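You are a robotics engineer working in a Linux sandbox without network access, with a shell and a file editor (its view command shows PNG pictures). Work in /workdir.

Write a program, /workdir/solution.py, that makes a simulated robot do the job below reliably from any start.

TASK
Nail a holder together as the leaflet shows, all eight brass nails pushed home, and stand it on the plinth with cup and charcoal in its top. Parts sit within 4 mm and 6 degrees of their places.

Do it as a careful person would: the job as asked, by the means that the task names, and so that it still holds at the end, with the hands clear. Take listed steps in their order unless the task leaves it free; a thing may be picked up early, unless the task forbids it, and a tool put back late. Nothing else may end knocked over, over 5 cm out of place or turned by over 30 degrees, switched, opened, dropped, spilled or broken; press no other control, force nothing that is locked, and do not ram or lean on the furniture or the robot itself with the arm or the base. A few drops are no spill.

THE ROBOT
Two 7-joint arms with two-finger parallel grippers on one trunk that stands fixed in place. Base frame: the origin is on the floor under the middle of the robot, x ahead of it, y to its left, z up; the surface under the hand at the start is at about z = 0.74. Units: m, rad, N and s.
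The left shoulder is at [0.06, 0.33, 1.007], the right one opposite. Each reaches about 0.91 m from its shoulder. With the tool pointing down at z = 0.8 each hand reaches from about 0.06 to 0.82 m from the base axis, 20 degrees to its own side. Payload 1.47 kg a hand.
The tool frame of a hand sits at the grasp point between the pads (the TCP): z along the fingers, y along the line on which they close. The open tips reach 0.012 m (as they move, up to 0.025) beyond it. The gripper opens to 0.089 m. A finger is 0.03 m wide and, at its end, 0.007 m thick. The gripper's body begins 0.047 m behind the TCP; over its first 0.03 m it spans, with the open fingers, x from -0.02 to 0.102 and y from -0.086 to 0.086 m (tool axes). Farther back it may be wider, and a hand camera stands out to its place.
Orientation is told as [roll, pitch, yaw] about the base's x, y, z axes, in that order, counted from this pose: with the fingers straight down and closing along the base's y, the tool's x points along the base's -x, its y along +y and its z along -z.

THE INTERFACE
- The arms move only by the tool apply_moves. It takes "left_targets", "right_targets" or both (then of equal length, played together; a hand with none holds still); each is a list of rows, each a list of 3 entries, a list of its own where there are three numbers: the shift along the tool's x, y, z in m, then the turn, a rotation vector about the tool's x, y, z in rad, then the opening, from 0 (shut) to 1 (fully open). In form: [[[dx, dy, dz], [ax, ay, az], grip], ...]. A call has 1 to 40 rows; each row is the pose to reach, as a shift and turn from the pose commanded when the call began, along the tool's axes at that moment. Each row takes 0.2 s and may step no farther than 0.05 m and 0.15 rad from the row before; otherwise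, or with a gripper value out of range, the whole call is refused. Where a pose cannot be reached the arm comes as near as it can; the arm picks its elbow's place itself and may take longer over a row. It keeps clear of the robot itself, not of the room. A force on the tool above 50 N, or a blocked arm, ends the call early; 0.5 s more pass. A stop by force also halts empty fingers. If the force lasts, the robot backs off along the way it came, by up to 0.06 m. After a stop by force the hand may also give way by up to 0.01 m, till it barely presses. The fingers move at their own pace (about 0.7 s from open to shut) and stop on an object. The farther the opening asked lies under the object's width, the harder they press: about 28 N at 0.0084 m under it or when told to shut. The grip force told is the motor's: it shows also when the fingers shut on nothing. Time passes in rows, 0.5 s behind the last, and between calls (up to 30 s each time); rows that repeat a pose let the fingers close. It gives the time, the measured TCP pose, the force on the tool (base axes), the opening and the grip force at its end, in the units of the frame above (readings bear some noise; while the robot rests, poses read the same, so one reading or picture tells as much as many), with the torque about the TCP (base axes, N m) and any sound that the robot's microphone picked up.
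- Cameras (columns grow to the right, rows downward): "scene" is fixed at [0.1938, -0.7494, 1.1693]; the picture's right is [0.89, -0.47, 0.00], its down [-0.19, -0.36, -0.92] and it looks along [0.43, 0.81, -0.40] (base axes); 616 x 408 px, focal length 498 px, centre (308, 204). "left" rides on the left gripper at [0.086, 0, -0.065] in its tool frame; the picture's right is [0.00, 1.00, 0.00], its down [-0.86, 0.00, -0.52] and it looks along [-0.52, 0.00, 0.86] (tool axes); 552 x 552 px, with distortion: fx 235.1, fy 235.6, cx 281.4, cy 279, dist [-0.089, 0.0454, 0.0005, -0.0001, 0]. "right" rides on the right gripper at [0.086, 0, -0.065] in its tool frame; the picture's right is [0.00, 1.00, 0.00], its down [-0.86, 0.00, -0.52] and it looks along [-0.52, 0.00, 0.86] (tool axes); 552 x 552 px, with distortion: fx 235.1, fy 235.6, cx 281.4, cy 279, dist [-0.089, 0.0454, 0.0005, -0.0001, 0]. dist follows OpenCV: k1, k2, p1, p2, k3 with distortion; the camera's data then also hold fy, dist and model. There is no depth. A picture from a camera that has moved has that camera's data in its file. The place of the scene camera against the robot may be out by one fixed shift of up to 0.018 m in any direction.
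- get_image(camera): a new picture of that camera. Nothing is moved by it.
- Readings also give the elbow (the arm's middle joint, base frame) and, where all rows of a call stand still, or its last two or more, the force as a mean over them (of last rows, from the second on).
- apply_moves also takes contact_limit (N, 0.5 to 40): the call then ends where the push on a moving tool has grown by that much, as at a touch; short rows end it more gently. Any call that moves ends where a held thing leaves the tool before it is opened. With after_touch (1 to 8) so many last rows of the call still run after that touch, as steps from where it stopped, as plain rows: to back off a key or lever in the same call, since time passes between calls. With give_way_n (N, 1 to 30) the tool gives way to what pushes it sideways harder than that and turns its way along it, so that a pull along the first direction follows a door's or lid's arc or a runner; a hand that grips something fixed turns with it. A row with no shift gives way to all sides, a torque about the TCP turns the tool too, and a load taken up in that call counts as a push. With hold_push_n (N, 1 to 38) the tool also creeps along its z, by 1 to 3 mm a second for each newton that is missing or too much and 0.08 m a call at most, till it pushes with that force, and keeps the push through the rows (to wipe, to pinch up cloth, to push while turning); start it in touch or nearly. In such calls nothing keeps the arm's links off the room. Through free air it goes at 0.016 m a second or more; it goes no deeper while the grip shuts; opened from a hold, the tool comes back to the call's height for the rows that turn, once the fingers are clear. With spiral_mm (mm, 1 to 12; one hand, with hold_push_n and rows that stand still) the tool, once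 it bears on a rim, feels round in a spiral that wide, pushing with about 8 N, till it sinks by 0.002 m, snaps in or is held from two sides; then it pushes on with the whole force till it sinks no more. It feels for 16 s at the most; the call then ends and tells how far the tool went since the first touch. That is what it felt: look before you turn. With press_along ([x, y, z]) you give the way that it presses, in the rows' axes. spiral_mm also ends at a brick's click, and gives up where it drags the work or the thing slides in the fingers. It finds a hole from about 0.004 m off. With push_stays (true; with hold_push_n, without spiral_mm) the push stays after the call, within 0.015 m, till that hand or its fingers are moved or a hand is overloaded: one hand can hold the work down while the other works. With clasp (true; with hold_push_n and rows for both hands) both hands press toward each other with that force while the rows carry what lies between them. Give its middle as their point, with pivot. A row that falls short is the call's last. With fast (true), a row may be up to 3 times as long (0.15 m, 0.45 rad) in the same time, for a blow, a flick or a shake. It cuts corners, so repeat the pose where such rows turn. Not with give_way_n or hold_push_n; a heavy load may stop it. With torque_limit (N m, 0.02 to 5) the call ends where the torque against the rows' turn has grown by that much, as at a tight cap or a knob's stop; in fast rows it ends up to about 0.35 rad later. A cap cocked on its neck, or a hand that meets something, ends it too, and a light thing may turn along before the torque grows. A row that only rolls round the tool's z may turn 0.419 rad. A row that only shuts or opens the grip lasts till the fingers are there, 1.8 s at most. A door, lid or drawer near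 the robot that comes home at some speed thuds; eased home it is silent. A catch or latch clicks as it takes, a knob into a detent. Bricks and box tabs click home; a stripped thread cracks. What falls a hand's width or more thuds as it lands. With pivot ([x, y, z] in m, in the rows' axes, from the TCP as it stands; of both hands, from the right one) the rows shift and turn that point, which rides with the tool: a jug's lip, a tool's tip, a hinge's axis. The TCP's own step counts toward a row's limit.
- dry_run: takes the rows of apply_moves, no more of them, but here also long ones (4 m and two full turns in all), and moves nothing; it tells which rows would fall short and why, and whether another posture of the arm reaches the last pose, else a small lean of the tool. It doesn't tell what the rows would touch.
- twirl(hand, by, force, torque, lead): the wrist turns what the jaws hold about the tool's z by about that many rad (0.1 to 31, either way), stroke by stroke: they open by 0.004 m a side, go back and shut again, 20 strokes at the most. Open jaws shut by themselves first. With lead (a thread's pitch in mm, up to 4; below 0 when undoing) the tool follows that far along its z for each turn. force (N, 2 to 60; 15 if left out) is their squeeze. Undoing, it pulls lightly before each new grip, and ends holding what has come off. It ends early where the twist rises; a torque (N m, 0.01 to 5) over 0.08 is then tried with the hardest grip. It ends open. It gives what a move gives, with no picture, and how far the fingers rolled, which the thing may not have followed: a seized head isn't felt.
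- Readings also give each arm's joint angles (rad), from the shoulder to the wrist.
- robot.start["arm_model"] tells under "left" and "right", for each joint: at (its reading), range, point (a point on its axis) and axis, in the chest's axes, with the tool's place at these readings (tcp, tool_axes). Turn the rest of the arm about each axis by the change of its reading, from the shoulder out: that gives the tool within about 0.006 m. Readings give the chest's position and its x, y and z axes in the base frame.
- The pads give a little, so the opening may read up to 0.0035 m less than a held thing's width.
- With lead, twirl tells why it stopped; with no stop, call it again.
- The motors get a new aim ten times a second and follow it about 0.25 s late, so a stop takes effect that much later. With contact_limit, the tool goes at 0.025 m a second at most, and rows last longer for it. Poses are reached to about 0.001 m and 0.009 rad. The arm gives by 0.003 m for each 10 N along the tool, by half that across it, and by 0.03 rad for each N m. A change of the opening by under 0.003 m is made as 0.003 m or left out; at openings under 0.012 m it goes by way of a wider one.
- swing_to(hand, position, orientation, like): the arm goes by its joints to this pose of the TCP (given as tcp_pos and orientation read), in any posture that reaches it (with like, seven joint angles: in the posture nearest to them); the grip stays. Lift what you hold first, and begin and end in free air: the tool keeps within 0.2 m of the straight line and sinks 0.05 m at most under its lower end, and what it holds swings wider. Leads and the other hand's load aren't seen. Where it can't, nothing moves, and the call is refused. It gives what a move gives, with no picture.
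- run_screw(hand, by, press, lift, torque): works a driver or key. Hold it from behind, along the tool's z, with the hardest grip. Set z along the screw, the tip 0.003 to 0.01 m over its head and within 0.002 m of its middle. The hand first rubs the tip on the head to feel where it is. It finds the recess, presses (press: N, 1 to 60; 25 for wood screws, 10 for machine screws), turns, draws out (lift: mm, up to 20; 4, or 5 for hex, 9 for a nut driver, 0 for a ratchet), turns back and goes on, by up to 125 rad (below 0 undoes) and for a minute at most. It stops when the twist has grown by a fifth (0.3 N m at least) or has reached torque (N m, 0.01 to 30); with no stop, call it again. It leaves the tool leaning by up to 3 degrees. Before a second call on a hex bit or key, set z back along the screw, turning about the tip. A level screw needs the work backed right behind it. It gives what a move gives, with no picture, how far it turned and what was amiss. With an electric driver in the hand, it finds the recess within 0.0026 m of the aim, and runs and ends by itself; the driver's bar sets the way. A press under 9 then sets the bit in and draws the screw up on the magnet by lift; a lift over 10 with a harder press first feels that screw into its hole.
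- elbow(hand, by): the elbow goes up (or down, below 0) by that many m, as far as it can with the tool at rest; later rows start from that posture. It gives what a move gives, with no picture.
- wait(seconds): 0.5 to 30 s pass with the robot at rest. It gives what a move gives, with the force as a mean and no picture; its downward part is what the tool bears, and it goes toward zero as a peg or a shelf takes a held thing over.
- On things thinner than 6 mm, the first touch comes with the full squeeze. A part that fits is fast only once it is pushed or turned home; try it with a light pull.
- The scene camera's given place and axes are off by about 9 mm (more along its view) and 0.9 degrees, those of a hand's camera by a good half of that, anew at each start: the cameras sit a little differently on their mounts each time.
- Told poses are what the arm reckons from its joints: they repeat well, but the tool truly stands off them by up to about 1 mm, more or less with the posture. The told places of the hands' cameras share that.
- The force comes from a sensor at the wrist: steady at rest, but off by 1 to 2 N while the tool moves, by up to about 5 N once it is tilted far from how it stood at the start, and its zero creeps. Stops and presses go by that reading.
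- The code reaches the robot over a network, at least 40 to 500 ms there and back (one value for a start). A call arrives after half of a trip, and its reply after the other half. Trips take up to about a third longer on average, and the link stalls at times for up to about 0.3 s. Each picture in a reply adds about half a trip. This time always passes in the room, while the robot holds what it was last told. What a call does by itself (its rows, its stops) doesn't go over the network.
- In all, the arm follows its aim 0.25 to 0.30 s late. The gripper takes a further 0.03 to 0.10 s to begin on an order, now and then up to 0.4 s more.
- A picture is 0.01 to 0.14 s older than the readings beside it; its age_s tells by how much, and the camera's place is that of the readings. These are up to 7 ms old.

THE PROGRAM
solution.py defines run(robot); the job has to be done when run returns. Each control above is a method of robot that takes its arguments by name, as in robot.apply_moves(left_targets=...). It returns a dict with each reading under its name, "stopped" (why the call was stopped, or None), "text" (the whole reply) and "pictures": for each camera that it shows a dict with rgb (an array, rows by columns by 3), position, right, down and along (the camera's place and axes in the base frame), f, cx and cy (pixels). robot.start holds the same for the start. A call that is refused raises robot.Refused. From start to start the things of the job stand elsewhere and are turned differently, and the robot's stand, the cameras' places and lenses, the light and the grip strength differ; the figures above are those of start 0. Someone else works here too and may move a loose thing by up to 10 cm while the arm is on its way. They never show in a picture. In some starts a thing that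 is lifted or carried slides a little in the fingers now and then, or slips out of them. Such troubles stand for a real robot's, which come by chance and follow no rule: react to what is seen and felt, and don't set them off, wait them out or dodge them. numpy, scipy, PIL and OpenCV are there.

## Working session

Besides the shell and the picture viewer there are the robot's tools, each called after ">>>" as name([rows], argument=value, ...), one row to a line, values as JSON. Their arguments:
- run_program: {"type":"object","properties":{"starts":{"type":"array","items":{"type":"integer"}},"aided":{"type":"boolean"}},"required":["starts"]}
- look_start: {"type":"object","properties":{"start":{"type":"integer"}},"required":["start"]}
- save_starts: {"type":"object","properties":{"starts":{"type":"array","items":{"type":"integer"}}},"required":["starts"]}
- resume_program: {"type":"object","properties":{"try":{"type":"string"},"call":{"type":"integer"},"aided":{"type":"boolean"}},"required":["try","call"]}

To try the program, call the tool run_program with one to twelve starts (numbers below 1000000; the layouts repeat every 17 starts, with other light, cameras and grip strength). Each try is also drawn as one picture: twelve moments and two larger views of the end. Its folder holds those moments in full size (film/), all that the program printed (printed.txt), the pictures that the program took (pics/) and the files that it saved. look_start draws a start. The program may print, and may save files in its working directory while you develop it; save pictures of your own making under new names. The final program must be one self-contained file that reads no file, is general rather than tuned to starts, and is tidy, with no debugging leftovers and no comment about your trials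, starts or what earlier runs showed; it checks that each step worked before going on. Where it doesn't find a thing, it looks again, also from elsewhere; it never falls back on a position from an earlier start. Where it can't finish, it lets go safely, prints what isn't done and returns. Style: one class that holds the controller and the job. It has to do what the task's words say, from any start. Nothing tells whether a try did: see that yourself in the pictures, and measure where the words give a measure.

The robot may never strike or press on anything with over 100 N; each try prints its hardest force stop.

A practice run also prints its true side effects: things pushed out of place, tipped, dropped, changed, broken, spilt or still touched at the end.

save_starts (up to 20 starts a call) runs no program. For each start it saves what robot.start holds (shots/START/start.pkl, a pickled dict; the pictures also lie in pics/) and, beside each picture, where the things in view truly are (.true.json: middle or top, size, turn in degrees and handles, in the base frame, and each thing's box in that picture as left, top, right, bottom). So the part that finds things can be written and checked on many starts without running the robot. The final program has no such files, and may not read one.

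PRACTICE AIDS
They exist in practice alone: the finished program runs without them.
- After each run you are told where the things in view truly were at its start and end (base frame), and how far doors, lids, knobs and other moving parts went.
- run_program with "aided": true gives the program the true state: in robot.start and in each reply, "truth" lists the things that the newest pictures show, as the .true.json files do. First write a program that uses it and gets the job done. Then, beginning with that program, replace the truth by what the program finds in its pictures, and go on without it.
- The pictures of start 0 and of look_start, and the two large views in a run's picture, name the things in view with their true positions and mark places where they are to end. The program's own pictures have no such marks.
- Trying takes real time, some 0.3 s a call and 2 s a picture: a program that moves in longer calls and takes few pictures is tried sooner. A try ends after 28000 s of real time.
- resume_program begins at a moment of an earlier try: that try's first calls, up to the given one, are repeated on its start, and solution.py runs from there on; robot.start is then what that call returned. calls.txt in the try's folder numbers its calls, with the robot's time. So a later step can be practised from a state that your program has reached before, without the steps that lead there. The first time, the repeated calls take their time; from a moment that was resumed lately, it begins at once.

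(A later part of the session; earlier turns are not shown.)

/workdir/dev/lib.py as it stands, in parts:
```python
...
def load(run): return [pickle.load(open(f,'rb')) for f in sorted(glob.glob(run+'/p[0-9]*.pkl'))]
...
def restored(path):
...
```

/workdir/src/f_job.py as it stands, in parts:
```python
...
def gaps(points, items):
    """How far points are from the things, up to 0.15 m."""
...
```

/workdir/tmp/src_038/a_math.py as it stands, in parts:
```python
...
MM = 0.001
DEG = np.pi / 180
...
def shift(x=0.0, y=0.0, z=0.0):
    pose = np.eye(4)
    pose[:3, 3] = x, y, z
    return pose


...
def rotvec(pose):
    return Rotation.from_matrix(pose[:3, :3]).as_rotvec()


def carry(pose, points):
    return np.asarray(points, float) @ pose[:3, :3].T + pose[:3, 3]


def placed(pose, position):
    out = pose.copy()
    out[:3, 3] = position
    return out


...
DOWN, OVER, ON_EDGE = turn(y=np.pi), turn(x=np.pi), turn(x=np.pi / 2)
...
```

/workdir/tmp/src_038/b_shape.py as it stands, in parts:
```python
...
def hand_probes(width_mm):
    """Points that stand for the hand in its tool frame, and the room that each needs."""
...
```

```bash
cd /workdir && cat src/j_work.py
```

```text
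    # Nailing

    def next_nail(self, targets):
        """The nail in a hand, or else one that is easy to bring. Those in the way of the work go first."""
        def judge(nail):
            chain = self.choose(nail, targets)
            return sum(way.cost for way in chain) / 4 if chain else 3.5

        bay = (self.things["jig"].pose @ BAY_B)[:2, 3]
        options = [(100 * min(norm(nail.pose[:2, 3] - bay), 0.15) - 50 * nail.pose[2, 3], nail) for nail in self.loose_nails()]
        return self.load[LEFT] or self.load[RIGHT] or self.cheapest(options, judge) or self.find_nail()

    def reseat(self, hand):
        """Passes a nail that sits badly to the other hand, so that it can be taken anew."""
        load = self.load[hand]
        grips = [(grip.cost, grip) for grip in load.kind.between if can_pass(load.grip, grip)]
        self.hand_over(hand, self.cheapest(grips))

    def set_nail(self, name, hole):
        """Sticks a nail through a hole of a keyhole panel into the side panel under it."""
        panel = self.things[name]
        mouth = panel.pose @ shift(*hole) @ OVER
        targets = [(abs(yaw) / 40, mouth @ turn(z=(side + yaw) * DEG) @ at_mm(z=-10)) for side in (-90, 90) for yaw in both_ways(15, 30)]
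        hand, target = self.fetch(self.next_nail(targets), targets)
        load, mouth = self.load[hand], placed(target, mouth[:3, 3])
        inward = shift(*-7 * MM * np.sign(hole[1]) * panel.pose[:3, 1])

        def at(depth):
            return mouth @ shift(z=depth * MM - NAIL_LENGTH) @ inverse(load.pose)

        # A look tells how the nail leans, a touch on the panel how far it stands out, another look where the hole is.
        self.make_way(OTHER[hand], at(16))
        self.travel(hand, inward @ at(-10), at(16))
        view = self.picture(hand)
        self.confirm(panel, [view], SEATED)
        self.measure_load(hand, [view], [0.01, 0.002, 0, 0.5, 0, 0], shift(*load.pose[:3, 3]))
        room = clearance([at(9)], load.width, self.others())[0]
        if abs(load.pose[1, 2]) > 0.42 or room < -MM or self.plan(hand, [at(-10), at(9)])[0] == np.inf:
            self.reseat(hand)
            raise Trouble("a nail leans too much in the fingers")
        self.move(hand, inward @ at(-10))
        if self.move(hand, inward @ at(8), 18 * MM, 0.6 * MM, contact_limit=3):
            self.move(hand, inward @ at(-10))
            self.reseat(hand)
            raise Trouble("a nail doesn't stand out of the fingers")
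        touch = self.measured(hand)
        self.move(hand, inverse(inward) @ at_mm(z=8 + 20 * abs(load.pose[1, 2])) @ self.aim[hand])
        view = self.picture(hand)
        self.confirm(panel, [view], SEATED)
        point, darkness = hole_in(view, placed(mouth, carry(panel.pose, hole)))
        self.log("hole", (point - carry(panel.pose, hole)) / MM, darkness)  #dev
        if darkness < 0.1:
            raise Trouble("a nail hole isn't to be seen")
        mouth = placed(mouth, point)
        load.pose = load.pose @ shift(z=-carry(inverse(mouth) @ touch @ load.pose, NAIL_POINT)[2])
        self.measure_load(hand, [view], [0.01, 0.002, 0, 0.03, 0, 0], shift(*carry(load.pose, NAIL_POINT)))
        self.log("in hand", load.pose, "nominal", inverse(load.grip.tool))  #dev

        # Neither a lean toward the camera nor the hole in the side panel shows, so these are felt for.
        self.snapped = False
        for load.pose in [nudged(load.pose, (0, 0, 0, 0, lean * DEG, 0)) for lean in both_ways(4, 8, 12, 16) + [0]]:
            self.move(hand, at(-2.5))
            self.move(hand, at(5), 1, 0.7 * MM, contact_limit=3)
            self.log("peck", (inverse(at(5)) @ self.measured(hand))[:3, 3] / MM)  #dev
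            if (at(5) - self.measured(hand))[:3, 3] @ mouth[:3, 2] < 3.2 * MM:
                break
            self.move(hand, at(-2.5))
        else:
            self.move(hand, at(-10))
            self.reseat(hand)
            raise Trouble("a nail missed its hole")
        for mouth in [shift(*panel.pose[:3, :2] @ offset) @ mouth for offset in SPIRAL]:
            self.move(hand, at(4))
            if self.press(hand, at(15), 6) < 4.7 * MM:
                break
            self.log("peck again")  #dev
        self.press(hand, at(15), 16)
        self.log("pushed to", (inverse(mouth) @ self.held(hand).pose)[:3, 3] / MM + (0, 0, 20), self.force(hand))  #dev
        self.let_go(hand)
        self.nails_left -= 1
        self.standing = hand, placed(turn_between(self.aim[hand][:3, 2], mouth[:3, 2]) @ self.aim[hand], mouth[:3, 3])
        self.move(hand, at(-8))

    def nail(self, name, hole):
        """Sets a nail and presses on it with the shut finger tips till it snaps home."""
        if not self.standing:
            self.set_nail(name, hole)
        hand, mouth = self.standing
        leans = [(abs(lean) / 2, turn(y=lean * DEG) @ shift(lean / 3 * MM, 0, -tip_reach(0))) for lean in both_ways(7, 14, 20)]
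        stroke = np.array([mouth @ at_mm(z=-23), mouth])
        tips = self.cheapest(leans, lambda tips: min(self.plan(hand, stroke @ tips)[0], 99))

        def at(height):
            return mouth @ at_mm(z=-height) @ tips

        self.make_way(OTHER[hand], at(0))
        self.travel(hand, at(23), at(0))
        self.set_fingers(hand, 0)
        self.press(hand, at(0), 38)
        height = (at(0) - self.measured(hand))[:3, 3] @ mouth[:3, 2]
        self.log("pressed to", height / MM, self.force(hand), self.snapped)  #dev
        self.move(hand, at(30))
        if not self.snapped:
            self.set_fingers(hand, WIDE_OPEN)
            head = carry(mouth, [0, 0, HEAD_HALF - max(height, 2 * HEAD_HALF)])
            if height > 9.5 * MM or not brass_at(self.picture(hand), head):
                self.standing, self.nails_left = None, self.nails_left + 1
                self.note_nail("fallen nail", mouth @ at_mm(z=-10))
                raise Trouble("a nail is loose")
            if height > 2 * HEAD_HALF + 1.5 * MM or self.variety < 2:
                raise Trouble("a nail doesn't go home")
        self.standing = None

    def join(self, name, panel, *parts):
        """Takes a nailed panel and the parts under it as one thing from now on."""
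        self.note(name, KINDS[name].shape, self.things.pop(panel).pose @ inverse(FACE_PLACE))
        for part in parts:
            del self.things[part]

    # The job

    def bring_near(self, name):
        """Lays a thing in the open beforehand if it will be hard to get at with the holder on the plinth."""
        if name in self.things:
            self.check(name)
            item = self.things[name]
            self.note("foreseen", HOLDER, self.things["plinth"].pose @ ON_PLINTH)
            easy = self.picks(item, item.kind.grips)
            del self.things["foreseen"]
            if not easy and self.picks(item, item.kind.all_grips):
                self.find_again(self.set_aside(item))

    def stand_clear(self):
        """Gets the hands into free air on their own sides."""
        for hand in sorted(OTHER, key=lambda hand: bool(self.load[hand])):
            self.withdraw(hand)
        for hand in (LEFT, RIGHT, LEFT):
            try:
                self.make_way(hand, shift(0.45, 0, TABLE_TOP + 0.15) @ DOWN)
            except Trouble:
                self.withdraw(hand, 3 * AIR)

    def recover(self):
        """Finds what is lost, looks at what a hand holds, and lays that down if it keeps causing trouble."""
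        self.stand_clear()
        for item in [item for item in self.things.values() if item.lost]:
            self.find_again(item)
        for hand, load in self.load.items():
            if load and load.shape is not NAIL:
                self.inspect(hand)
            if load and self.variety % 3 == 0:
                self.find_again(self.set_aside(load))

    def persist(self, steps):
        """Does the last step. After trouble it mends the placings before it and tries again with more variety.

        Gives the trouble that is left.
        """
        placings = list(itertools.takewhile(lambda step: step[1] == self.place, steps[-2::-1]))[::-1]
        for self.variety in range(TRIES):
            try:
                if self.variety:
                    self.recover()
                for _, step, *arguments in placings * bool(self.variety and not self.standing) + steps[-1:]:
                    step(*arguments)
                return None
            except self.mishaps as trouble:
                self.log("TROUBLE", trouble, "" if isinstance(trouble, Trouble) else _tb.format_exc()[-900:])  #dev
                print("T#%d" % self.robot.n, str(trouble)[:60])  #dev
                self.save("trouble")  #dev
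                if self.variety == TRIES - 1:
                    return trouble

    def steps(self):
        def nailing(panel):
            return [(f"push nail {number} home in {panel}", self.nail, panel, hole) for number, hole in enumerate(HOLES, 1)]

        half = turn(z=np.pi)
        return [("find the things", self.survey),
                ("stand side panel 1 in bay A", self.place, "side panel 1", "jig", BAY_A @ SIDE_PLACES[1]),
                ("stand side panel 2 in bay A", self.place, "side panel 2", "jig", BAY_A @ SIDE_PLACES[0]),
                ("lay keyhole panel 1 on", self.place, "keyhole panel 1", "jig", BAY_A @ FACE_PLACE),
                *nailing("keyhole panel 1"),
                ("", self.join, "trough", "keyhole panel 1", "side panel 1", "side panel 2"),
                ("turn it over into bay B", self.place, "trough", "jig", BAY_B @ OVER),
                ("lay keyhole panel 2 on", self.place, "keyhole panel 2", "jig", BAY_B @ FACE_PLACE),
                *nailing("keyhole panel 2"),
                ("", self.join, "holder", "keyhole panel 2", "trough"),
                ("", self.check, "plinth"),
                ("", self.bring_near, "cup"),
                ("stand the holder on the plinth", self.place, "holder", "plinth", ON_PLINTH, half @ ON_PLINTH),
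                ("hang the cup in the holder", self.place, "cup", "holder", CUP_PLACE, CUP_PLACE @ half),
                ("lay the charcoal in the cup", self.place, "charcoal", "cup", CHARCOAL_PLACE, CHARCOAL_PLACE @ half)]

    def work(self):
        steps = self.steps()
        for number in range(len(steps)):
            _ = steps[number][0]  #dev
            if number < getattr(self, "done", 0): continue  #dev
            self.log("=== STEP", _)  #dev
            trouble = self.persist(steps[:number + 1])
            if trouble:
                print(f"Stopped because {trouble}. Not done:", "; ".join(name for name, *_ in steps[number:] if name))
                break
            self.done = number + 1; self.save("after " + _)  #dev
        else:
            print("The holder is nailed together and stands on the plinth with cup and charcoal.")
        for hand in OTHER:
            with contextlib.suppress(*self.mishaps):
                if self.load[hand]:
                    self.set_aside(self.load[hand])
        with contextlib.suppress(*self.mishaps):
            self.stand_clear()


def run(robot):
    warnings.filterwarnings("ignore", "Gimbal lock")
    Job(robot).work()
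```

```bash
cd /workdir && for f in runs/03[3-9]*/log.txt runs/04*/log.txt; do n=$(grep -c "slipped out" $f); if [ $n -gt 0 ]; then echo "== $f"; grep -B4 "TROUBLE.*slipped out" $f | grep -E "stopped|TROUBLE|heard" | sed -E 's/q \[[^]]*\]//; s/F \[[^]]*\]//; s/stopped.*: the h.*/LEFT/; s/   \. / /' | cut -c1-140; fi; done | head -130; ls -d runs/03[3-9]*/log.txt runs/04*/log.txt | wc -l
```

```text
== runs/034_start123/log.txt
#480 991s move r <[428.8 -91.5 874.2] [-8.5 3.4 179.9]> e [-0 0.3 5]  w 0 22.5 stopped in row 8 (right hand): CONTACT
#480 991s TROUBLE the fallen nail 9 slipped out of the right hand 
== runs/034_start130/log.txt
#602 1162s swing r <[404.1 -47.6 869.4] [-23.4 -24.3 142.2]> e [-4.5 18.7 -76.2]  w 0 22.4  heard: thud LEFT
#603 1163s TROUBLE the fallen nail 9 slipped out of the right hand 
== runs/035_start139/log.txt
#90 172s swing r <[507.5 -105.3 820.5] [-6.3 15.6 -142.6]> e [44.7 -34.4 -17.9]  w 0 21.5  LEFT
#91 173s TROUBLE the nail 8 slipped out of the right hand 
#325 565s swing r <[485.8 -41.8 893.9] [-23.6 -24.6 163.3]> e [-0 -0.5 -0.1]  w 0 22.5  heard: thud LEFT
#326 566s TROUBLE the nail 7 slipped out of the right hand 
== runs/035_start144/log.txt
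#164 313s move r <[572.8 -178.4 765.5] [-0.1 0 -120.4]> e [0.4 -0.3 3.4]  w 8.8 0.2 stopped in row 10 (right hand): CONTACT
#166 316s move r <[572.6 -178.4 805.4] [0 0.1 -120.4]> e [0.2 -0.3 -0.2]  w 0 22.8 LEFT
#166 316s TROUBLE the nail 7 slipped out of the right hand 
== runs/035_start157/log.txt
#86 193s swing r <[331.2 -138.9 856.8] [13.6 -30.9 87.2]> e [18.2 -28.5 -31.5]  w 0 21  LEFT
#87 194s TROUBLE the nail 3 slipped out of the right hand 
== runs/036_start209/log.txt
#248 476s move r <[334.1 -5.1 831.4] [5 0.1 -89.2]> e [0.3 -0.7 0.3]  w 0 19.5 LEFT
#248 476s TROUBLE the nail 4 slipped out of the right hand 
== runs/036_start214/log.txt
#492 919s move r <[530.9 -19.5 869] [0.4 3.8 -179.8]> e [-0 0.6 7.8]  w 0 16.2 LEFT
#492 919s TROUBLE the nail 3 slipped out of the right hand 
== runs/038_start228/log.txt
#352 730s swing l <[460.5 180 890.7] [-0.4 6.4 -176.3]> e [8.9 12.8 -7.9]  w 67.8 0  stops so far: 1, the hardest at 50 N LEFT
#353 732s TROUBLE the keyhole panel 2 slipped out of the left hand 
#549 1287s move r <[420.7 -399.4 764.7] [-0.2 -0 148]> e [-0.6 0.1 2.5]  w 6.7 0.1 stops so far: 1, the hardest at 50 N stopped in row 10 (r
#551 1290s move r <[421.2 -399.8 795.7] [-0.2 -0 148]> e [-0.1 -0.3 -10]  w 0 19 stops so far: 1, the hardest at 50 N LEFT
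#551 1290s TROUBLE the nail 2 slipped out of the right hand 
== runs/038_start233/log.txt
#428 842s move r <[559.7 -14.7 890.1] [-104.8 90 161.4]> e [-0.5 -0 0.3]  w 13.9 0.1 heard: thud LEFT
#428 842s TROUBLE the nail 5 slipped out of the left hand 
#833 1588s move l <[538.2 49.6 835.5] [-25.9 -38.8 -44.2]> e [0.2 0.2 -0.4]  w 15.6 0 LEFT
#833 1588s TROUBLE the fallen nail 13 slipped out of the right hand 
== runs/038_start235/log.txt
#219 394s swing l <[522.6 -67 894.3] [-17.7 -35.5 -57.1]> e [-8.6 -41.7 -6.1]  w 0 22.5  heard: thud LEFT
#220 396s TROUBLE the nail 3 slipped out of the left hand 
== runs/038_start236/log.txt
#427 782s swing r <[538.8 -319.3 807.1] [-3.4 -8.9 -154.6]> e [75.1 -228.3 -31.1]  w 0 7.1  LEFT
#428 784s TROUBLE the nail 8 slipped out of the right hand 
== runs/041_start240/log.txt
#1323 2978s move r <[558.5 -136.5 764.9] [0.1 -0 74.3]> e [-0.2 -0.4 3.2]  w 8.8 0.1 stopped in row 9 (right hand): CONTACT
#1325 2981s move r <[558.7 -136.2 799.4] [0.1 -0 74.3]> e [0 -0.1 -5.8]  w 0 22.9 LEFT
#1325 2981s TROUBLE the nail 7 slipped out of the right hand 
#1476 3286s swing l <[443.6 -216.4 912] [-60.1 -18.2 -21.3]> e [-136.8 -347.4 2]  w 0 23.1  heard: thud, thud, thud LEFT
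#1477 3288s wait l <[441.1 -217.3 911.7] [-60.3 -18.2 -21.4]> e [0 0 0]  w 0 23.2 heard: thud
#1477 3288s TROUBLE the fallen nail 32 slipped out of the left hand 
== runs/041_start242/log.txt
#149 284s swing l <[340.7 -23 898.6] [32.6 -10.6 178.5]> e [-89.1 -144.6 -6.5]  w 0 22.9  heard: thud LEFT
#150 286s TROUBLE the nail 5 slipped out of the left hand 
#978 1929s move r <[529.7 -9.3 878] [7.7 3.6 -180]> e [0.3 0.4 1.5]  w 0 22.9 LEFT
#978 1929s TROUBLE the nail 4 slipped out of the right hand 
#1843 3507s move r <[599.7 -259.1 820.1] [-0.1 -0.2 169.8]> e [-0 0.2 0]  w 69.9 0.1 LEFT
#1843 3507s TROUBLE the cup slipped out of the right hand 
== runs/041_start244/log.txt
#419 912s swing l <[257.9 57.8 862.1] [-6.5 5.4 70.1]> e [-0.3 0.4 0.4]  w 0 21.8  head pan, tilt: [0.049, 1.03] heard: thud LEFT
#420 914s TROUBLE the nail 4 slipped out of the left hand 
== runs/041_start245/log.txt
#165 346s move l <[431.2 122.6 875.8] [0.1 -3.4 -0]> e [-0.2 0 8.5]  w 9 27.8 stopped in row 22 (left hand): CONTACT
#166 348s move l <[431.1 130.1 883.9] [0.1 -3.4 -0]> e [0.3 0.5 -0]  w 0 22.3 LEFT
#166 348s TROUBLE the nail 5 slipped out of the left hand 
== runs/041_start249/log.txt
#559 983s swing r <[388.8 -31.4 813.6] [-13.8 -2.4 172.5]> e [-7.7 7.2 -13.4]  w 0 17.9  LEFT
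#560 985s TROUBLE the nail 2 slipped out of the right hand 
== runs/041_start267/log.txt
#323 652s swing l <[648.9 104.2 887] [13.9 -38.2 -113.7]> e [-0.3 -1 -0.1]  w 0 22.2  heard: thud LEFT
#324 653s TROUBLE the fallen nail 10 slipped out of the left hand 
#612 1304s swing r <[585.5 47.9 849.6] [-46.9 27.8 -145.3]> e [6 13 -32.1]  w 0 21.9  heard: thud LEFT
#613 1306s TROUBLE the nail 3 slipped out of the right hand 
#851 1740s swing l <[633.3 70.5 891.1] [17.9 4.5 175.3]> e [-47.2 -50.7 -14.9]  w 0 21.9  heard: thud LEFT
#852 1742s TROUBLE the nail 2 slipped out of the left hand 
#1139 2239s move l <[707.1 95.3 882.3] [-0.4 -0.1 -179.9]> e [-0.4 0.4 -41.6]  w 67.7 0.1 LEFT
#1139 2239s TROUBLE the holder slipped out of the left hand 
67
```

```bash
cd /workdir && cat > tmp/t1.py <<'E'
exec(open('dev/lib.py').read())
def P(x,y,z,r,p,w): return shift(x*MM,y*MM,z*MM)@placed(np.eye(4),(0,0,0))@np.block([[Rotation.from_euler('xyz',np.array([r,p,w])*DEG).as_matrix(),np.zeros((3,1))],[np.zeros((1,3)),np.ones((1,1))]])@DOWN
for st,cases in (('runs/041_start240/state0085.pkl',[(P(645.1,102.7,772.5,0,8,-0.3),43.6),(P(639.3,104.2,795.8,-.1,-.1,0),42.9)]),('runs/036_start206/state0085.pkl',[(P(645,95.2,772.9,.1,8.8,-.1),30.8)]),
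   ('runs/041_start242/state0515.pkl',[(P(359.4,-13.3,780.1,.5,1.2,.1),43.5)]),('runs/041_start242/state0670.pkl',[(P(366.7,-18.3,787.4,16.9,33.8,-173.5),14.3)])):
    self=restored(st); print(st)
    for k,t in self.things.items():
        if k in('leaflet','jig','plinth'): print(k,(t.pose[:3,3]/MM).round(1),(rotvec(t.pose)/DEG).round(1))
    for pose,w in cases:
        pts,room=hand_probes(round(w))
        for k,t in self.things.items():
            g=gaps(carry(pose,pts),[t])-room
            if g.min()<0.015: print('  ',k,(g.min()/MM).round(1),(pts[g.argmin()]/MM).round(1),(carry(pose,pts[g.argmin()])/MM).round(1))
        print()
print(len(hand_probes(10)[0]))
E
OMP_NUM_THREADS=1 python3 -u tmp/t1.py; ls runs/041_start240/film
```

```text
runs/041_start240/state0085.pkl
jig [533.2 170.1 740. ] [ 0.   0.  -0.1]
leaflet [656.9 158.  743.3] [-0.  0. -0.]
plinth [563.8 -67.5 739.7] [  0.   0. 100.]
   table 7.4 [-13.  -22.   23.5] [654.6  80.7 747.4]
   jig 1.5 [ 28. -50. -47.] [623.7  52.8 822.9]
   leaflet 2.4 [-15.5  29.   19.5] [657.9 131.6 751. ]
   nail 8 5.4 [ 13.  -22.   23.5] [628.8  80.8 751. ]

   jig -0.5 [ 28.  50. -47.] [611.2 154.3 842.7]

runs/036_start206/state0085.pkl
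jig [532.8 169.8 740. ] [0. 0. 0.]
leaflet [656.6 158.  742.7] [-0.  0.  0.]
plinth [563.5 -67.4 739.8] [ 0.  -0.  99.9]
   table 6.4 [-13.  -22.5  24.8] [654.   72.7 746.4]
   jig 2.6 [ 28. -50. -47.] [624.4  45.2 823.5]
   leaflet 2.6 [-15.5  22.5  20.8] [657.2 117.7 750.1]
   nail 8 5.1 [ 13.  -15.5  24.8] [628.3  79.8 750.4]

runs/041_start242/state0515.pkl
jig [482.5  20.  740. ] [0.  0.  0.2]
leaflet [603.   44.  742.9] [-0.1 -0.   0.3]
plinth [305.2  36.6 739.9] [  0.    0.  172.3]
   jig 4.7 [-13.   29.   23.5] [371.9  15.9 756.6]
   plinth 1.8 [14.2 22.  21.5] [344.7   8.9 759.1]
   fallen nail 9 10.6 [-13.   22.   23.5] [371.9   8.9 756.5]

runs/041_start242/state0670.pkl
jig [482.5  20.  740. ] [0.  0.  0.2]
leaflet [603.   44.  742.9] [-0.1 -0.   0.3]
plinth [305.2  36.6 739.9] [  0.    0.  172.3]
   jig 2.3 [ 13.  -14.   25.2] [392.3  -9.3 771.2]
   plinth 13.4 [-15.5 -14.    8.7] [359.5  -8.2 768.5]
   trough 10.2 [ 13.  -12.2  25.2] [392.2 -11.  771.7]
   fallen nail 13 3.8 [-14.2  -7.   23.2] [368.3 -18.2 759.4]

914
00_0s.png
01_103s.png
02_269s.png
03_625s.png
04_1224s.png
05_1722s.png
06_2127s.png
07_2903s.png
08_3960s.png
09_4867s.png
10_5683s.png
11_6358s.png
```

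```bash
cd /workdir && python3 - <<'E'
import json,glob
for s in (2,4):
  for f in glob.glob(f'shots/{s}/**/*.true.json',recursive=True):
    d=json.load(open(f))
    d=d if isinstance(d,list) else d.get('things',d)
    for t in d:
        if isinstance(t,dict) and ('leaflet' in t['name'] or 'jig' in t['name']): print(s,f[-22:],t)
E
cat src/g_find.py
```

```text
2 cs/000_scene.true.json {'name': 'leaflet', 'centre': [0.753, 0.157, 0.873], 'size': [0.42, 0.193, 0.265], 'yaw': -90.0, 'tilt': 0, 'foot_top_z': [0.74, 1.005], 'box': [93, 0, 345, 198]}
2 cs/000_right.true.json {'name': 'leaflet', 'centre': [0.753, 0.157, 0.873], 'size': [0.42, 0.193, 0.265], 'yaw': -90.0, 'tilt': 0, 'foot_top_z': [0.74, 1.005], 'box': [330, 307, 685, 520]}
2 ics/000_left.true.json {'name': 'leaflet', 'centre': [0.753, 0.157, 0.873], 'size': [0.42, 0.193, 0.265], 'yaw': -90.0, 'tilt': 0, 'foot_top_z': [0.74, 1.005], 'box': [130, 314, 432, 524]}
4 cs/000_scene.true.json {'name': 'leaflet', 'centre': [0.699, 0.044, 0.873], 'size': [0.42, 0.193, 0.265], 'yaw': -89.0, 'tilt': 0, 'foot_top_z': [0.74, 1.005], 'box': [371, 62, 541, 248]}
4 cs/000_right.true.json {'name': 'leaflet', 'centre': [0.699, 0.044, 0.873], 'size': [0.42, 0.193, 0.265], 'yaw': -89.0, 'tilt': 0, 'foot_top_z': [0.74, 1.005], 'box': [327, 308, 664, 512]}
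4 ics/000_left.true.json {'name': 'leaflet', 'centre': [0.699, 0.044, 0.873], 'size': [0.42, 0.193, 0.265], 'yaw': -89.0, 'tilt': 0, 'foot_top_z': [0.74, 1.005], 'box': [97, 287, 421, 514]}

    # Finding

    def find_jig(self):
        view = self.picture(LEFT)
        for point in ((0.55, 0.1), (0.65, 0.25), (0.45, -0.05), None):
            guess = search([view], JIG, shift(z=TABLE_TOP), (0.3, -0.3), (0.9, 0.45), np.arange(-30, 31, 2) * DEG, 1, 4 * MM)[0][1]
            if jig_in(view, guess, 0.02, np.arange(-2, 3) * DEG)[1] > 0.45:
                return guess
            if point:
                view = self.look(LEFT, np.r_[point, TABLE_TOP], 0.42, 0)
        raise Trouble("the jig isn't to be seen")

    def survey(self):
        """Looks the table over, calibrates both cameras on the jig and finds the things."""
        jig = self.find_jig()
        self.note("jig", JIG, jig)
        self.note("borders", BORDERS, jig)
        self.note("unseen", union(box((-300, 400), (-600, 600), (0, 90)), moved(LEAFLET, shift(0.1))), jig)
        views = {LEFT: [], RIGHT: []}
        for hand, x, y, distance, yaw in SURVEY:
            views[hand].append(self.look(hand, carry(jig, [x, y, 0.02]), distance, yaw * DEG + 0.4 * self.variety))
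        jigs = []
        for hand in (RIGHT, LEFT):
            nearest = sorted(views[hand], key=lambda view: norm(view.camera[:2, 3] - jig[:2, 3]))[:4]
            jig, agreement, self.correction[hand] = calibrated(nearest, jig)
            jigs.append(jig)
            self.log("calibrated", hand, agreement, jig, self.correction[hand])  #dev
            if agreement < 0.5:
                raise Trouble(f"the {hand} camera can't be calibrated on the jig")
            for view in views[hand]:
                view.camera = view.told @ self.correction[hand]
                view.free = free_of_hand(view, 2.5 * MM)
        del self.things["unseen"]
        jig = shift(*np.mean(jigs, 0)[:3, 3]) @ turn(z=heading(np.mean(jigs, 0)))
        self.note("jig", JIG, jig)
        self.note("borders", BORDERS, jig)
        views = views[LEFT] + views[RIGHT]
        foot = search(views, LEAFLET, shift(z=TABLE_TOP), carry(jig, [0.05, -0.2, 0]), carry(jig, [0.25, 0.2, 0]),
                      heading(jig) + np.arange(-10, 11, 2) * DEG, 1, 5 * MM)[0][1]
        self.note("leaflet", LEAFLET, fit_pose(views, LEAFLET, foot, LYING, solids_at(JIG, jig))[0])
        for name in ("keyhole panel 1", "keyhole panel 2", "side panel 1", "side panel 2", "plinth", "nail block", "cup", "charcoal"):
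            self.locate(name, views, *(jig[:2, 3] + TABLE))
        for name, (shape, panel) in STANDS.items():
            first, second = self.things[panel + " 1"].pose, self.things[panel + " 2"].pose
            self.note(name, shape, shift(*(first[:2, 3] + second[:2, 3]) / 2, TABLE_TOP) @ turn(z=heading(first)))
        self.locate_nails(views, *(jig[:2, 3] + TABLE))

    def locate(self, name, views, low, high):
        """Searches the views for a thing that rests in its usual way between two corners."""
        kind, others, best = KINDS[name.rstrip(" 12")], self.others(name, *STANDS), 0.2
        for score, pose in search(views, kind.shape, shift(z=TABLE_TOP) @ kind.rest, low, high, kind.yaws, 10):
            if score * 0.95 > best:
                pose, agreement, _ = fit_pose(views, kind.shape, pose, LYING, solids_of(others), (4, 2, 1.5))
                if score * agreement > best and gaps(carry(pose, core_of(kind.shape)), others).min() > 0:
                    best = score * agreement
                    self.note(name, kind.shape, pose)
        self.log("located", name, best, self.things[name].pose if best > 0.2 else None)  #dev
        if best <= 0.2:
            raise Trouble(f"the {name} isn't to be seen")

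    def is_new(self, point):
        """Whether a point is off the known nails, loose or driven."""
        holes = np.vstack([carry(self.things["jig"].pose @ bay @ FACE_PLACE, HOLES) for bay in (BAY_A, BAY_B)])
        return gaps(point[None], self.loose_nails())[0] > 3 * MM and (norm(holes[:-self.nails_left] - point) > 8 * MM).all()

    def new_brass(self, views, low, high):
        """Where the views show brass between two corners that isn't a known nail."""
        solids = solids_of([item for item in self.others("table") if item.shape is not NAIL])
        for plainness, spot in brass_spots(views, solids, low, high):
            if self.is_new(spot):
                yield plainness, spot, solids

    def note_nail(self, kind, pose):
        self.nails_seen += 1
        return self.note(f"{kind} {self.nails_seen}", NAIL, pose)

    def locate_nails(self, views, low, high):
        for plainness, spot, solids in self.new_brass(views, low, high):
            if len(self.loose_nails()) < self.nails_left and plainness > 0.09:
                pose, like = resting_nail(views, spot, solids, LYING_NAILS)
                self.log("nail", plainness, like, pose)  #dev
                if like * plainness > 0.085:
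                    self.note_nail("nail", pose)

    def looks_at(self, points, distance=0.25, yaws=()):
        """Views of as many of the points as a free hand can look at."""
        views = []
        for point, yaw in zip(points, [*yaws, *self.chance.uniform(0.5, 1.5, len(points)) * np.pi]):
            hand = min(OTHER, key=lambda hand: norm(point - self.arm[hand].point[0]) + bool(self.load[hand]))
            with contextlib.suppress(NoWay):
                self.make_way(OTHER[hand], shift(*point) @ shift(z=distance - 0.07) @ DOWN)
                self.set_fingers(hand, WIDE_OPEN)
                views.append(self.look(hand, point, distance, yaw))
        if not views:
            raise Trouble("no hand can look there")
        return views

    def lookouts(self, place=None):
        """Views with the corners of the area that they cover: first round a place, then of the whole table."""
        jig = self.things["jig"].pose
        if place is not None:
            middle = np.clip(place[:2], *(jig[:2, 3] + TABLE * 0.8))
            points = at_height(middle + np.array(circle(0.085, 5)) + self.chance.normal(0, 0.01, (5, 2)), TABLE_TOP + 0.02)
            yield self.looks_at(points), middle - 0.2, middle + 0.2
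        points = carry(jig, [(x, y, 0.02) for y in np.linspace(-0.42, 0.38, 7) for x in (-0.15, 0, 0.17) if x <= 0 or abs(y) > 0.25])
        yield self.looks_at(points + self.chance.normal(0, 0.01, points.shape)), *(jig[:2, 3] + TABLE * 1.05)

    def find_nail(self, place=None):
        """Looks for one more nail, with a close look at everything that might be one."""
        for views, low, high in self.lookouts(place):
            for plainness, spot, solids in itertools.islice(self.new_brass(views, low, high), 3 + self.variety):
                yaws = (np.arange(4) + self.chance.uniform()) * np.pi / 2
                near = self.looks_at([spot - 0.045 * turn(z=yaw)[:3, 0] for yaw in yaws], 0.15, yaws)
                pose, like = fallen_nail(near, spot, solids, self.chance)
                self.log("fallen nail", plainness, spot / MM, like, pose)  #dev
                if like > 0.6 and self.is_new(pose[:3, 3]):
                    return self.note_nail("fallen nail", pose)
        raise Trouble("a nail isn't to be seen")

    def find_again(self, item):
        """Looks for a thing that has been moved or has fallen, and gives it as it now lies."""
        if item.shape is NAIL:
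            del self.things[item.name]
            return self.find_nail(item.pose[:3, 3])
        item.lost, others = True, self.others(item.name)
        sunk = [shift(z=-depth) @ item.pose for depth in np.arange(0, item.pose[2, 3] - TABLE_TOP, 6 * MM)]
        for views, low, high in self.lookouts(item.pose[:3, 3]):
            resting = [pose for _, pose in search(views, item.shape, shift(z=TABLE_TOP) @ item.kind.rest, low, high, item.kind.yaws, 6)]
            fits = [weighed_fit(views, item.shape, pose, LYING, others, 1.05) for pose in [item.pose] + resting]
            fallen = [self.taken_from] + sunk + search_fallen(views, item.shape, others, low, high, self.chance)
            fits += [weighed_fit(views, item.shape, pose, LOOSE, others, 1) for pose in fallen]
            pose, merit = max(fits, key=lambda fit: fit[1])
            self.log("found", item.name, merit, pose, np.array([fit[1] for fit in fits]).round(2))  #dev
            if merit > 0.55 - 0.02 * self.variety:
                return self.note(item.name, item.shape, pose)
        raise Trouble(f"the {item.name} isn't to be seen")
```

```bash
cd /workdir && for r in "121 125" "155 159" "487 491" "563 568" "603 607" "680 684" "754 758" "790 795" "830 834"; do dev/L 041_start240 $r 150 | grep -v "pinch?\|STATE\|swing\|pic "; echo; done
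```

```text
#121 278s move l <[636.9 82.7 832.1] [-9.3 3.1 87.6]> e [0.1 -0.5 0.6] F [0.3 -0.2 0.5] w 0 22.5
#122 283s move l <[637.4 83.2 766.3] [-9.4 3 87.6]> e [0.6 0 2.8] F [-0.1 -0.2 0.6] w 0 22.4 stopped in row 11 (left hand): CONTACT
#123 284s move l <[637.3 83.2 767.3] [-9.3 3.1 87.6]> e [-0.1 0 0] F [0.2 -0.1 0.5] w 0 22.7
#124 286s move l <[637.9 94.9 767.3] [-9.3 3 87.6]> e [-0.1 -0.6 0] F [-0.1 0 0.3] w 0 22.8
#125 292s move l <[638 95.2 897.6] [-9.4 3.1 87.6]> e [-0 -0.3 0.3] F [-0.2 -0.2 0.2] w 0 22.5

#155 366s move l <[651.2 64 819.9] [12.7 5.8 9.6]> e [0.5 -0.5 -0.1] F [-0.5 -0.6 1] w 0 22.1
#156 369s move l <[644 74.3 769] [12.7 5.8 9.5]> e [0.8 -1.3 5.4] F [-1.3 -0.4 0.9] w 0 22.7 stopped in row 8 (left hand): CONTACT
#157 370s move l <[644.2 74.6 770.3] [12.7 5.8 9.6]> e [0.2 0.3 0.3] F [-0.7 -0.7 0.8] w 0 22.9
#158 373s move l <[643.9 94.6 770.5] [12.7 5.8 9.6]> e [0.5 -0 0.5] F [-0.3 -0.8 0.9] w 0 23
#159 378s move l <[643.5 94.4 890.9] [12.7 5.8 9.5]> e [0.1 -0.2 0.9] F [-0.5 -0.5 0.9] w 0 23

#487 1139s move l <[651.2 122.6 815.6] [-2.9 9.5 -0.2]> e [-0.5 0.1 -0.4] F [-0.4 -0.3 0] w 0 21.8
#488 1142s move l <[644.3 119.6 768.4] [-2.9 9.1 -0.1]> e [0.9 -0.4 4.7] F [-1 -0.5 0.1] w 0 21.9 stopped in row 10 (left hand): CONTACT
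#489 1143s move l <[644.5 119.7 769.7] [-2.8 9.6 0]> e [0.2 0.1 0.3] F [-1 -0.2 0.9] w 0 22.4
#490 1148s move l <[645.5 82 771] [-2.8 9.5 0.1]> e [0.4 0.4 1.6] F [-0.9 1.3 4] w 0 22.1
#491 1154s move l <[644.6 81.4 899.8] [-2.7 9.9 -0.1]> e [-0.5 -0.2 0.4] F [-0.3 -0.7 -0.2] w 0 22.4

#563 1335s move l <[636.3 102.1 765.7] [-14.4 -3.6 84.4]> e [-0.3 -0.3 2.4] F [-0.1 -0.3 0.6] w 0 18.8 stopped in row 11 (left hand): CONTACT
#564 1336s move l <[636.4 102.3 766.6] [-14.4 -3.6 84.4]> e [0.1 0.2 -0.1] F [0 -0.1 0.5] w 0 19
#565 1338s move l <[635.9 88.5 766.8] [-14.4 -3.6 84.4]> e [0.4 0.3 0.1] F [0 0.1 0.2] w 0 18.6
#566 1344s move l <[635.7 88.3 896.7] [-14.4 -3.6 84.4]> e [0.2 0.1 0] F [0 -0.1 0.2] w 0 19.4
#567 1345s move l <[635.7 88.2 896.5] [-14.4 -3.6 84.4]> e [0.2 0 -0.2] F [0 -0.1 0.2] w 88.9 0

#603 1434s move r <[637.9 100.8 840.4] [5.1 1.5 -99.9]> e [-0.5 -0.4 -0.5] F [0.1 0.1 0.3] w 0 22.6
#604 1440s move r <[639.1 101 765] [5.1 1.4 -99.9]> e [0.7 -0.2 2.1] F [-0.1 0 0.5] w 0 22.9 stopped in row 12 (right hand): CONTACT
#605 1440s move r <[638.8 100.9 765.8] [5.1 1.5 -99.9]> e [-0.3 -0.1 -0.2] F [0.2 0.1 0] w 0 22.5
#606 1443s move r <[640.9 81.3 766.5] [5.1 1.5 -99.9]> e [0.6 -0.9 0.5] F [0.1 0.3 0] w 0 22.8
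#607 1449s move r <[640.3 81.7 895.5] [5.1 1.5 -99.9]> e [-0 -0.5 -0.5] F [0.2 -0.1 -0.2] w 0 22.7

#680 1632s move r <[643.4 105 842] [-11.6 -9.2 89.6]> e [0.9 0.5 0.2] F [0 0.1 -0.2] w 0 22.7
#681 1636s move r <[643 105 766.6] [-11.6 -9.2 89.6]> e [0.5 0.5 2.8] F [-0.1 0 0.2] w 0 22.7 stopped in row 12 (right hand): CONTACT
#682 1637s move r <[643.6 105.3 767.7] [-11.6 -9.2 89.6]> e [0.6 0.3 0.1] F [0 0.2 -0.1] w 0 22.5
#683 1639s move r <[635 99.4 767.9] [-11.6 -9.2 89.6]> e [0.3 1 0.3] F [-0.1 0.3 -0.1] w 0 22.8
#684 1645s move r <[634.8 99.1 897.7] [-11.6 -9.2 89.6]> e [0.1 0.7 0.1] F [-0.1 0.1 -0.3] w 0 22.5

#754 1818s move l <[629.4 97.6 826.5] [6.7 3.8 -105.9]> e [-0 -0.6 0.3] F [-0.3 -0.4 0.8] w 0 22.5
#755 1822s move l <[636.9 100.1 765.6] [6.7 3.8 -105.9]> e [-0.3 0.1 1.9] F [-0.4 -0.5 1] w 0 22.8 stopped in row 11 (left hand): CONTACT
#756 1823s move l <[636.7 100.1 766.9] [6.8 3.8 -105.9]> e [-0.2 0 0.3] F [-0.3 -0.7 0.8] w 0 22.6
#757 1826s move l <[643.3 79.4 767.2] [6.8 3.7 -105.9]> e [0.8 0.4 0.6] F [-0.6 1.2 0.9] w 0 22.3
#758 1832s move l <[642.2 78.9 896.9] [6.7 3.8 -105.9]> e [-0.3 -0.1 0.3] F [-0.3 -0.7 0.2] w 0 23.5

#791 1907s move l <[651.6 122.6 841.7] [-18.7 3.8 -11.4]> e [-0 -0 -0.2] F [-0.5 -0.4 0.1] w 0 22.1
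#792 1912s move l <[641.8 98.4 765.5] [-18.7 3.8 -11.4]> e [0.4 -0.1 2.2] F [-0.9 -0.2 0.5] w 0 22.4 stopped in row 12 (left hand): CONTACT
#793 1913s move l <[641.7 98.5 766.6] [-18.7 3.8 -11.4]> e [-0.1 0.1 0.1] F [-0.8 -0.2 -0.1] w 0 23.1
#794 1915s move l <[641.9 86.4 766.3] [-18.7 3.8 -11.5]> e [-0 -0.6 -0.2] F [-0.6 -0.2 -0.2] w 0 22.7
#795 1921s move l <[641.9 86.4 896.6] [-18.7 3.8 -11.5]> e [-0 -0.6 0.1] F [-1 -0.6 -0.2] w 0 22.7

#830 2004s move r <[638.2 90.7 840.2] [5.7 -0.1 -108.3]> e [0.1 -0.3 0] F [-0.2 -0.1 -0.6] w 0 22.6
#831 2009s move r <[638.3 90.3 764.6] [5.6 -0.1 -108.3]> e [0.2 -0.7 2.4] F [-0.1 0.2 0.3] w 0 22.2 stopped in row 12 (right hand): CONTACT
#832 2010s move r <[638.2 90.4 765.6] [5.6 -0.1 -108.3]> e [-0.1 0.1 0] F [-0.2 0.2 -0.4] w 0 22.9
#833 2012s move r <[639.8 74.2 765.5] [5.5 -0.5 -108.3]> e [-0.9 1.4 -0.1] F [2.1 4.2 -2] w 0 22.6
#834 2018s move r <[640.5 72.1 895.3] [5.7 -0.1 -108.3]> e [-0.2 -0.7 -0.3] F [-0.1 0.1 -0.4] w 0 22.8
```

```bash
cd /workdir && dev/L 036_start206 114 124 170 | grep -v "STATE\|pic "; dev/L 035_start138 185 196 170 | grep -v "STATE\|pic "; for r in 033_start104 033_start121 033_start87; do echo $r; dev/G $r 0 9999 140 | grep -E "aside|TROUBLE" | head; done
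```

```text
#114 225s fallen nail 0.1676 [631.373 101.665 744.5] 0.9133 <[631.9 102.7 744.5] [117.3 90 0]>
#114 225s pinch? 17.4535 <[643.9 93.2 766.2] [0 8.4 0.1]> [8.4762 0.2836 33.5393] [np.float64(21.3)]
#114 225s pinch? 28.5323 <[637.2 104.4 769] [5.2 -17.7 45.4]> [13.1466 0.0213 14.1071] []
#114 225s pinch? 38.1543 <[632.5 106.3 767.7] [-0.1 -14.8 90.9]> [10.4301 0.057 12.5601] []
#114 225s pinch? 41.6992 <[638 103.5 767.6] [-1.5 15.4 174.6]> [-12.974 0.057 35.6302] []
#114 225s pinch? 39.1112 <[636.7 99.7 769] [-2.6 23.5 -141.5]> [-12.9658 -0.1794 23.2458] []
#114 225s pinch? 37.5275 <[633.5 111.2 766.4] [-0.7 5.2 -96.3]> [-10.9667 -0.0267 13.1757] []
#114 225s pinch? 39.0597 <[634 107.4 767.8] [-0.3 15.3 -89.1]> [-11.7317 -0.1194 17.4079] []
#114 225s pinch? 16.5992 <[641.2 93.8 766] [-1 4 -7.5]> [8.6515 0.2582 31.0578] []
#114 225s aside fallen nail 9 left 21.2619 108
#115 257s move l <[593.5 102.4 875.2] [10.9 -4.5 -87.6]> e [0.2 0.3 0.4] F [0.4 0.5 0.3] w 88.3 0
#116 261s swing l <[611.6 101 898.9] [-2.7 -0.3 116.6]> e [0.2 0 0.6] F [0.1 0.1 0.2] w 88.3 0.1 q [0.2 0.5 0.2 1.6 -0.2 1 -0.6]
#117 264s swing l <[643.7 92.9 888.1] [-0 8.2 0.1]> e [-0.2 -0.3 0.4] F [0.2 -0.1 0.3] w 88.3 0.1 q [0.1 0.8 0.5 1.2 -0.3 1.4 -2.6]
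#118 265s move l <[643.9 93.4 868.1] [-0 8.2 0.2]> e [0 0.2 0.4] F [0.1 0.4 0.4] w 88.3 0
#119 265s refit fallen nail 9 0.9414 <[632.6 101.9 744.6] [-81 90 161.6]> by [0.7295 -0.8271 0.1253] [0.011 0.0332 -0.048]
#120 266s move l <[643.8 93.3 868.3] [-0 8.2 0.2]> e [-0.1 0.1 0.6] F [-0.1 0.4 0.2] w 33.5 0
#121 272s move l <[644 93.2 766.9] [-0 8.2 0.2]> e [0.1 0 2.7] F [-0.3 0.3 1] w 33.5 0.2 stopped in row 13 (left hand): CONTACT
#122 274s move l <[644.4 92.9 768.2] [-0 8.2 0.2]> e [0.5 -0.3 1.3] F [0.4 0 3.3] w 4.9 25.6
#123 277s move l <[643.7 93.4 833.1] [-0 8.2 0.2]> e [-0.2 0.2 0.4] F [-0.1 0.3 0.5] w 4.9 26.5
#124 279s move l <[643.6 93.1 887.3] [0 8.3 0.2]> e [-0.3 -0.1 -0.4] F [0.1 0.1 -0.1] w 4.9 25.8
#185 418s fallen nail 0.196 [628.981 95.0136 744.5] 0.9342 <[629.3 95.4 744.5] [110.7 90 0]>
#185 418s pinch? 16.3903 <[641.8 87.1 765.7] [0.1 5.6 6.7]> [9.0404 0.2827 33.9736] []
#185 418s pinch? 54.0259 <[629.2 94.2 768.5] [0.6 -29.7 51.1]> [13.1473 0.0195 18.594] []
#185 418s pinch? 60.9832 <[627.6 98.6 768.2] [2 37.1 101.4]> [-14.3087 -0.0615 31.6087] []
#185 418s pinch? 39.3011 <[633.9 87.5 767.5] [-0.5 16.4 -179.9]> [-11.9916 -0.2409 31.6949] []
#185 418s pinch? 40.0149 <[639.1 94.2 768.6] [-4.4 12.9 -146.8]> [-13.3413 -0.2204 19.9703] []
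#185 418s pinch? 50.8866 <[640.9 98.4 767.6] [-2.3 9.3 -134]> [-14.3702 -0.2367 22.0746] []
#185 418s pinch? 62.8307 <[630 93.6 768.2] [0.1 31.4 -89.4]> [-13.2161 -0.0286 24.5199] []
#185 418s pinch? 22.2989 <[644.8 88.3 766.6] [-0.1 7.6 0.1]> [12.1973 0.2854 25.0437] [np.float64(28.1)]
#185 418s aside fallen nail 11 left 28.0973 108
#186 450s move l <[602.4 60.3 883.2] [0 -0.1 -64.6]> e [-0.2 0.5 0] F [0 0.4 0.3] w 88.8 0.1
#187 457s swing l <[651 88.8 888.4] [0 7.6 0.3]> e [0.2 0.4 0.7] F [-0.6 0.5 0.4] w 88.8 0.1 q [0.1 0.8 0.5 1.1 -0.3 1.4 -2.6]
#188 458s move l <[650.3 88.2 812] [0.1 7.6 0.3]> e [-0.5 -0.2 -0.7] F [-0.6 0.5 0.2] w 88.8 0
#190 460s move l <[650.3 88.2 812.5] [0 7.6 0.3]> e [-0.5 -0.2 -0.2] F [-0.4 0.4 0.5] w 24.8 0
#191 464s move l <[644.8 88.2 767] [0 7.6 0.3]> e [0 -0.1 2.4] F [-0.4 0.4 0.7] w 24.8 0 stopped in row 10 (left hand): CONTACT
#192 465s move l <[645.5 88.3 767.8] [0 7.6 0.4]> e [0.4 -0 0.8] F [-0.3 1 2.7] w 4.8 26.3
#193 468s move l <[644.8 88.1 837.9] [0 7.6 0.3]> e [0 -0.2 -0.2] F [-0.5 0.4 0.3] w 4.8 26.2
#194 471s move l <[644.6 88.2 898.2] [0 7.6 0.3]> e [-0.2 -0.1 0.1] F [-0.4 0.6 0.1] w 4.8 27
#195 474s swing l <[539.6 7.1 899.1] [-8 5.8 23.2]> e [-0.1 0.5 -0.1] F [0 1 0.2] w 4.8 26.2 q [0.3 0.4 0.3 1.8 0.1 0.9 -2.2]
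#196 475s swing l <[402.1 9.4 818] [0.1 7.5 45.4]> e [-0.7 0.2 -0.1] F [-0.1 0.2 0.5] w 4.8 26.5 q [0.6 0.2 0.1 2.2 0.1 0.7 -1.8]
033_start104
033_start121
033_start87awk: fatal: cannot open file `/workdir/runs/033_start104/log.txt' for reading: No such file or directory
awk: fatal: cannot open file `/workdir/runs/033_start121/log.txt' for reading: No such file or directory
awk: fatal: cannot open file `/workdir/runs/033_start87/log.txt' for reading: No such file or directory
```

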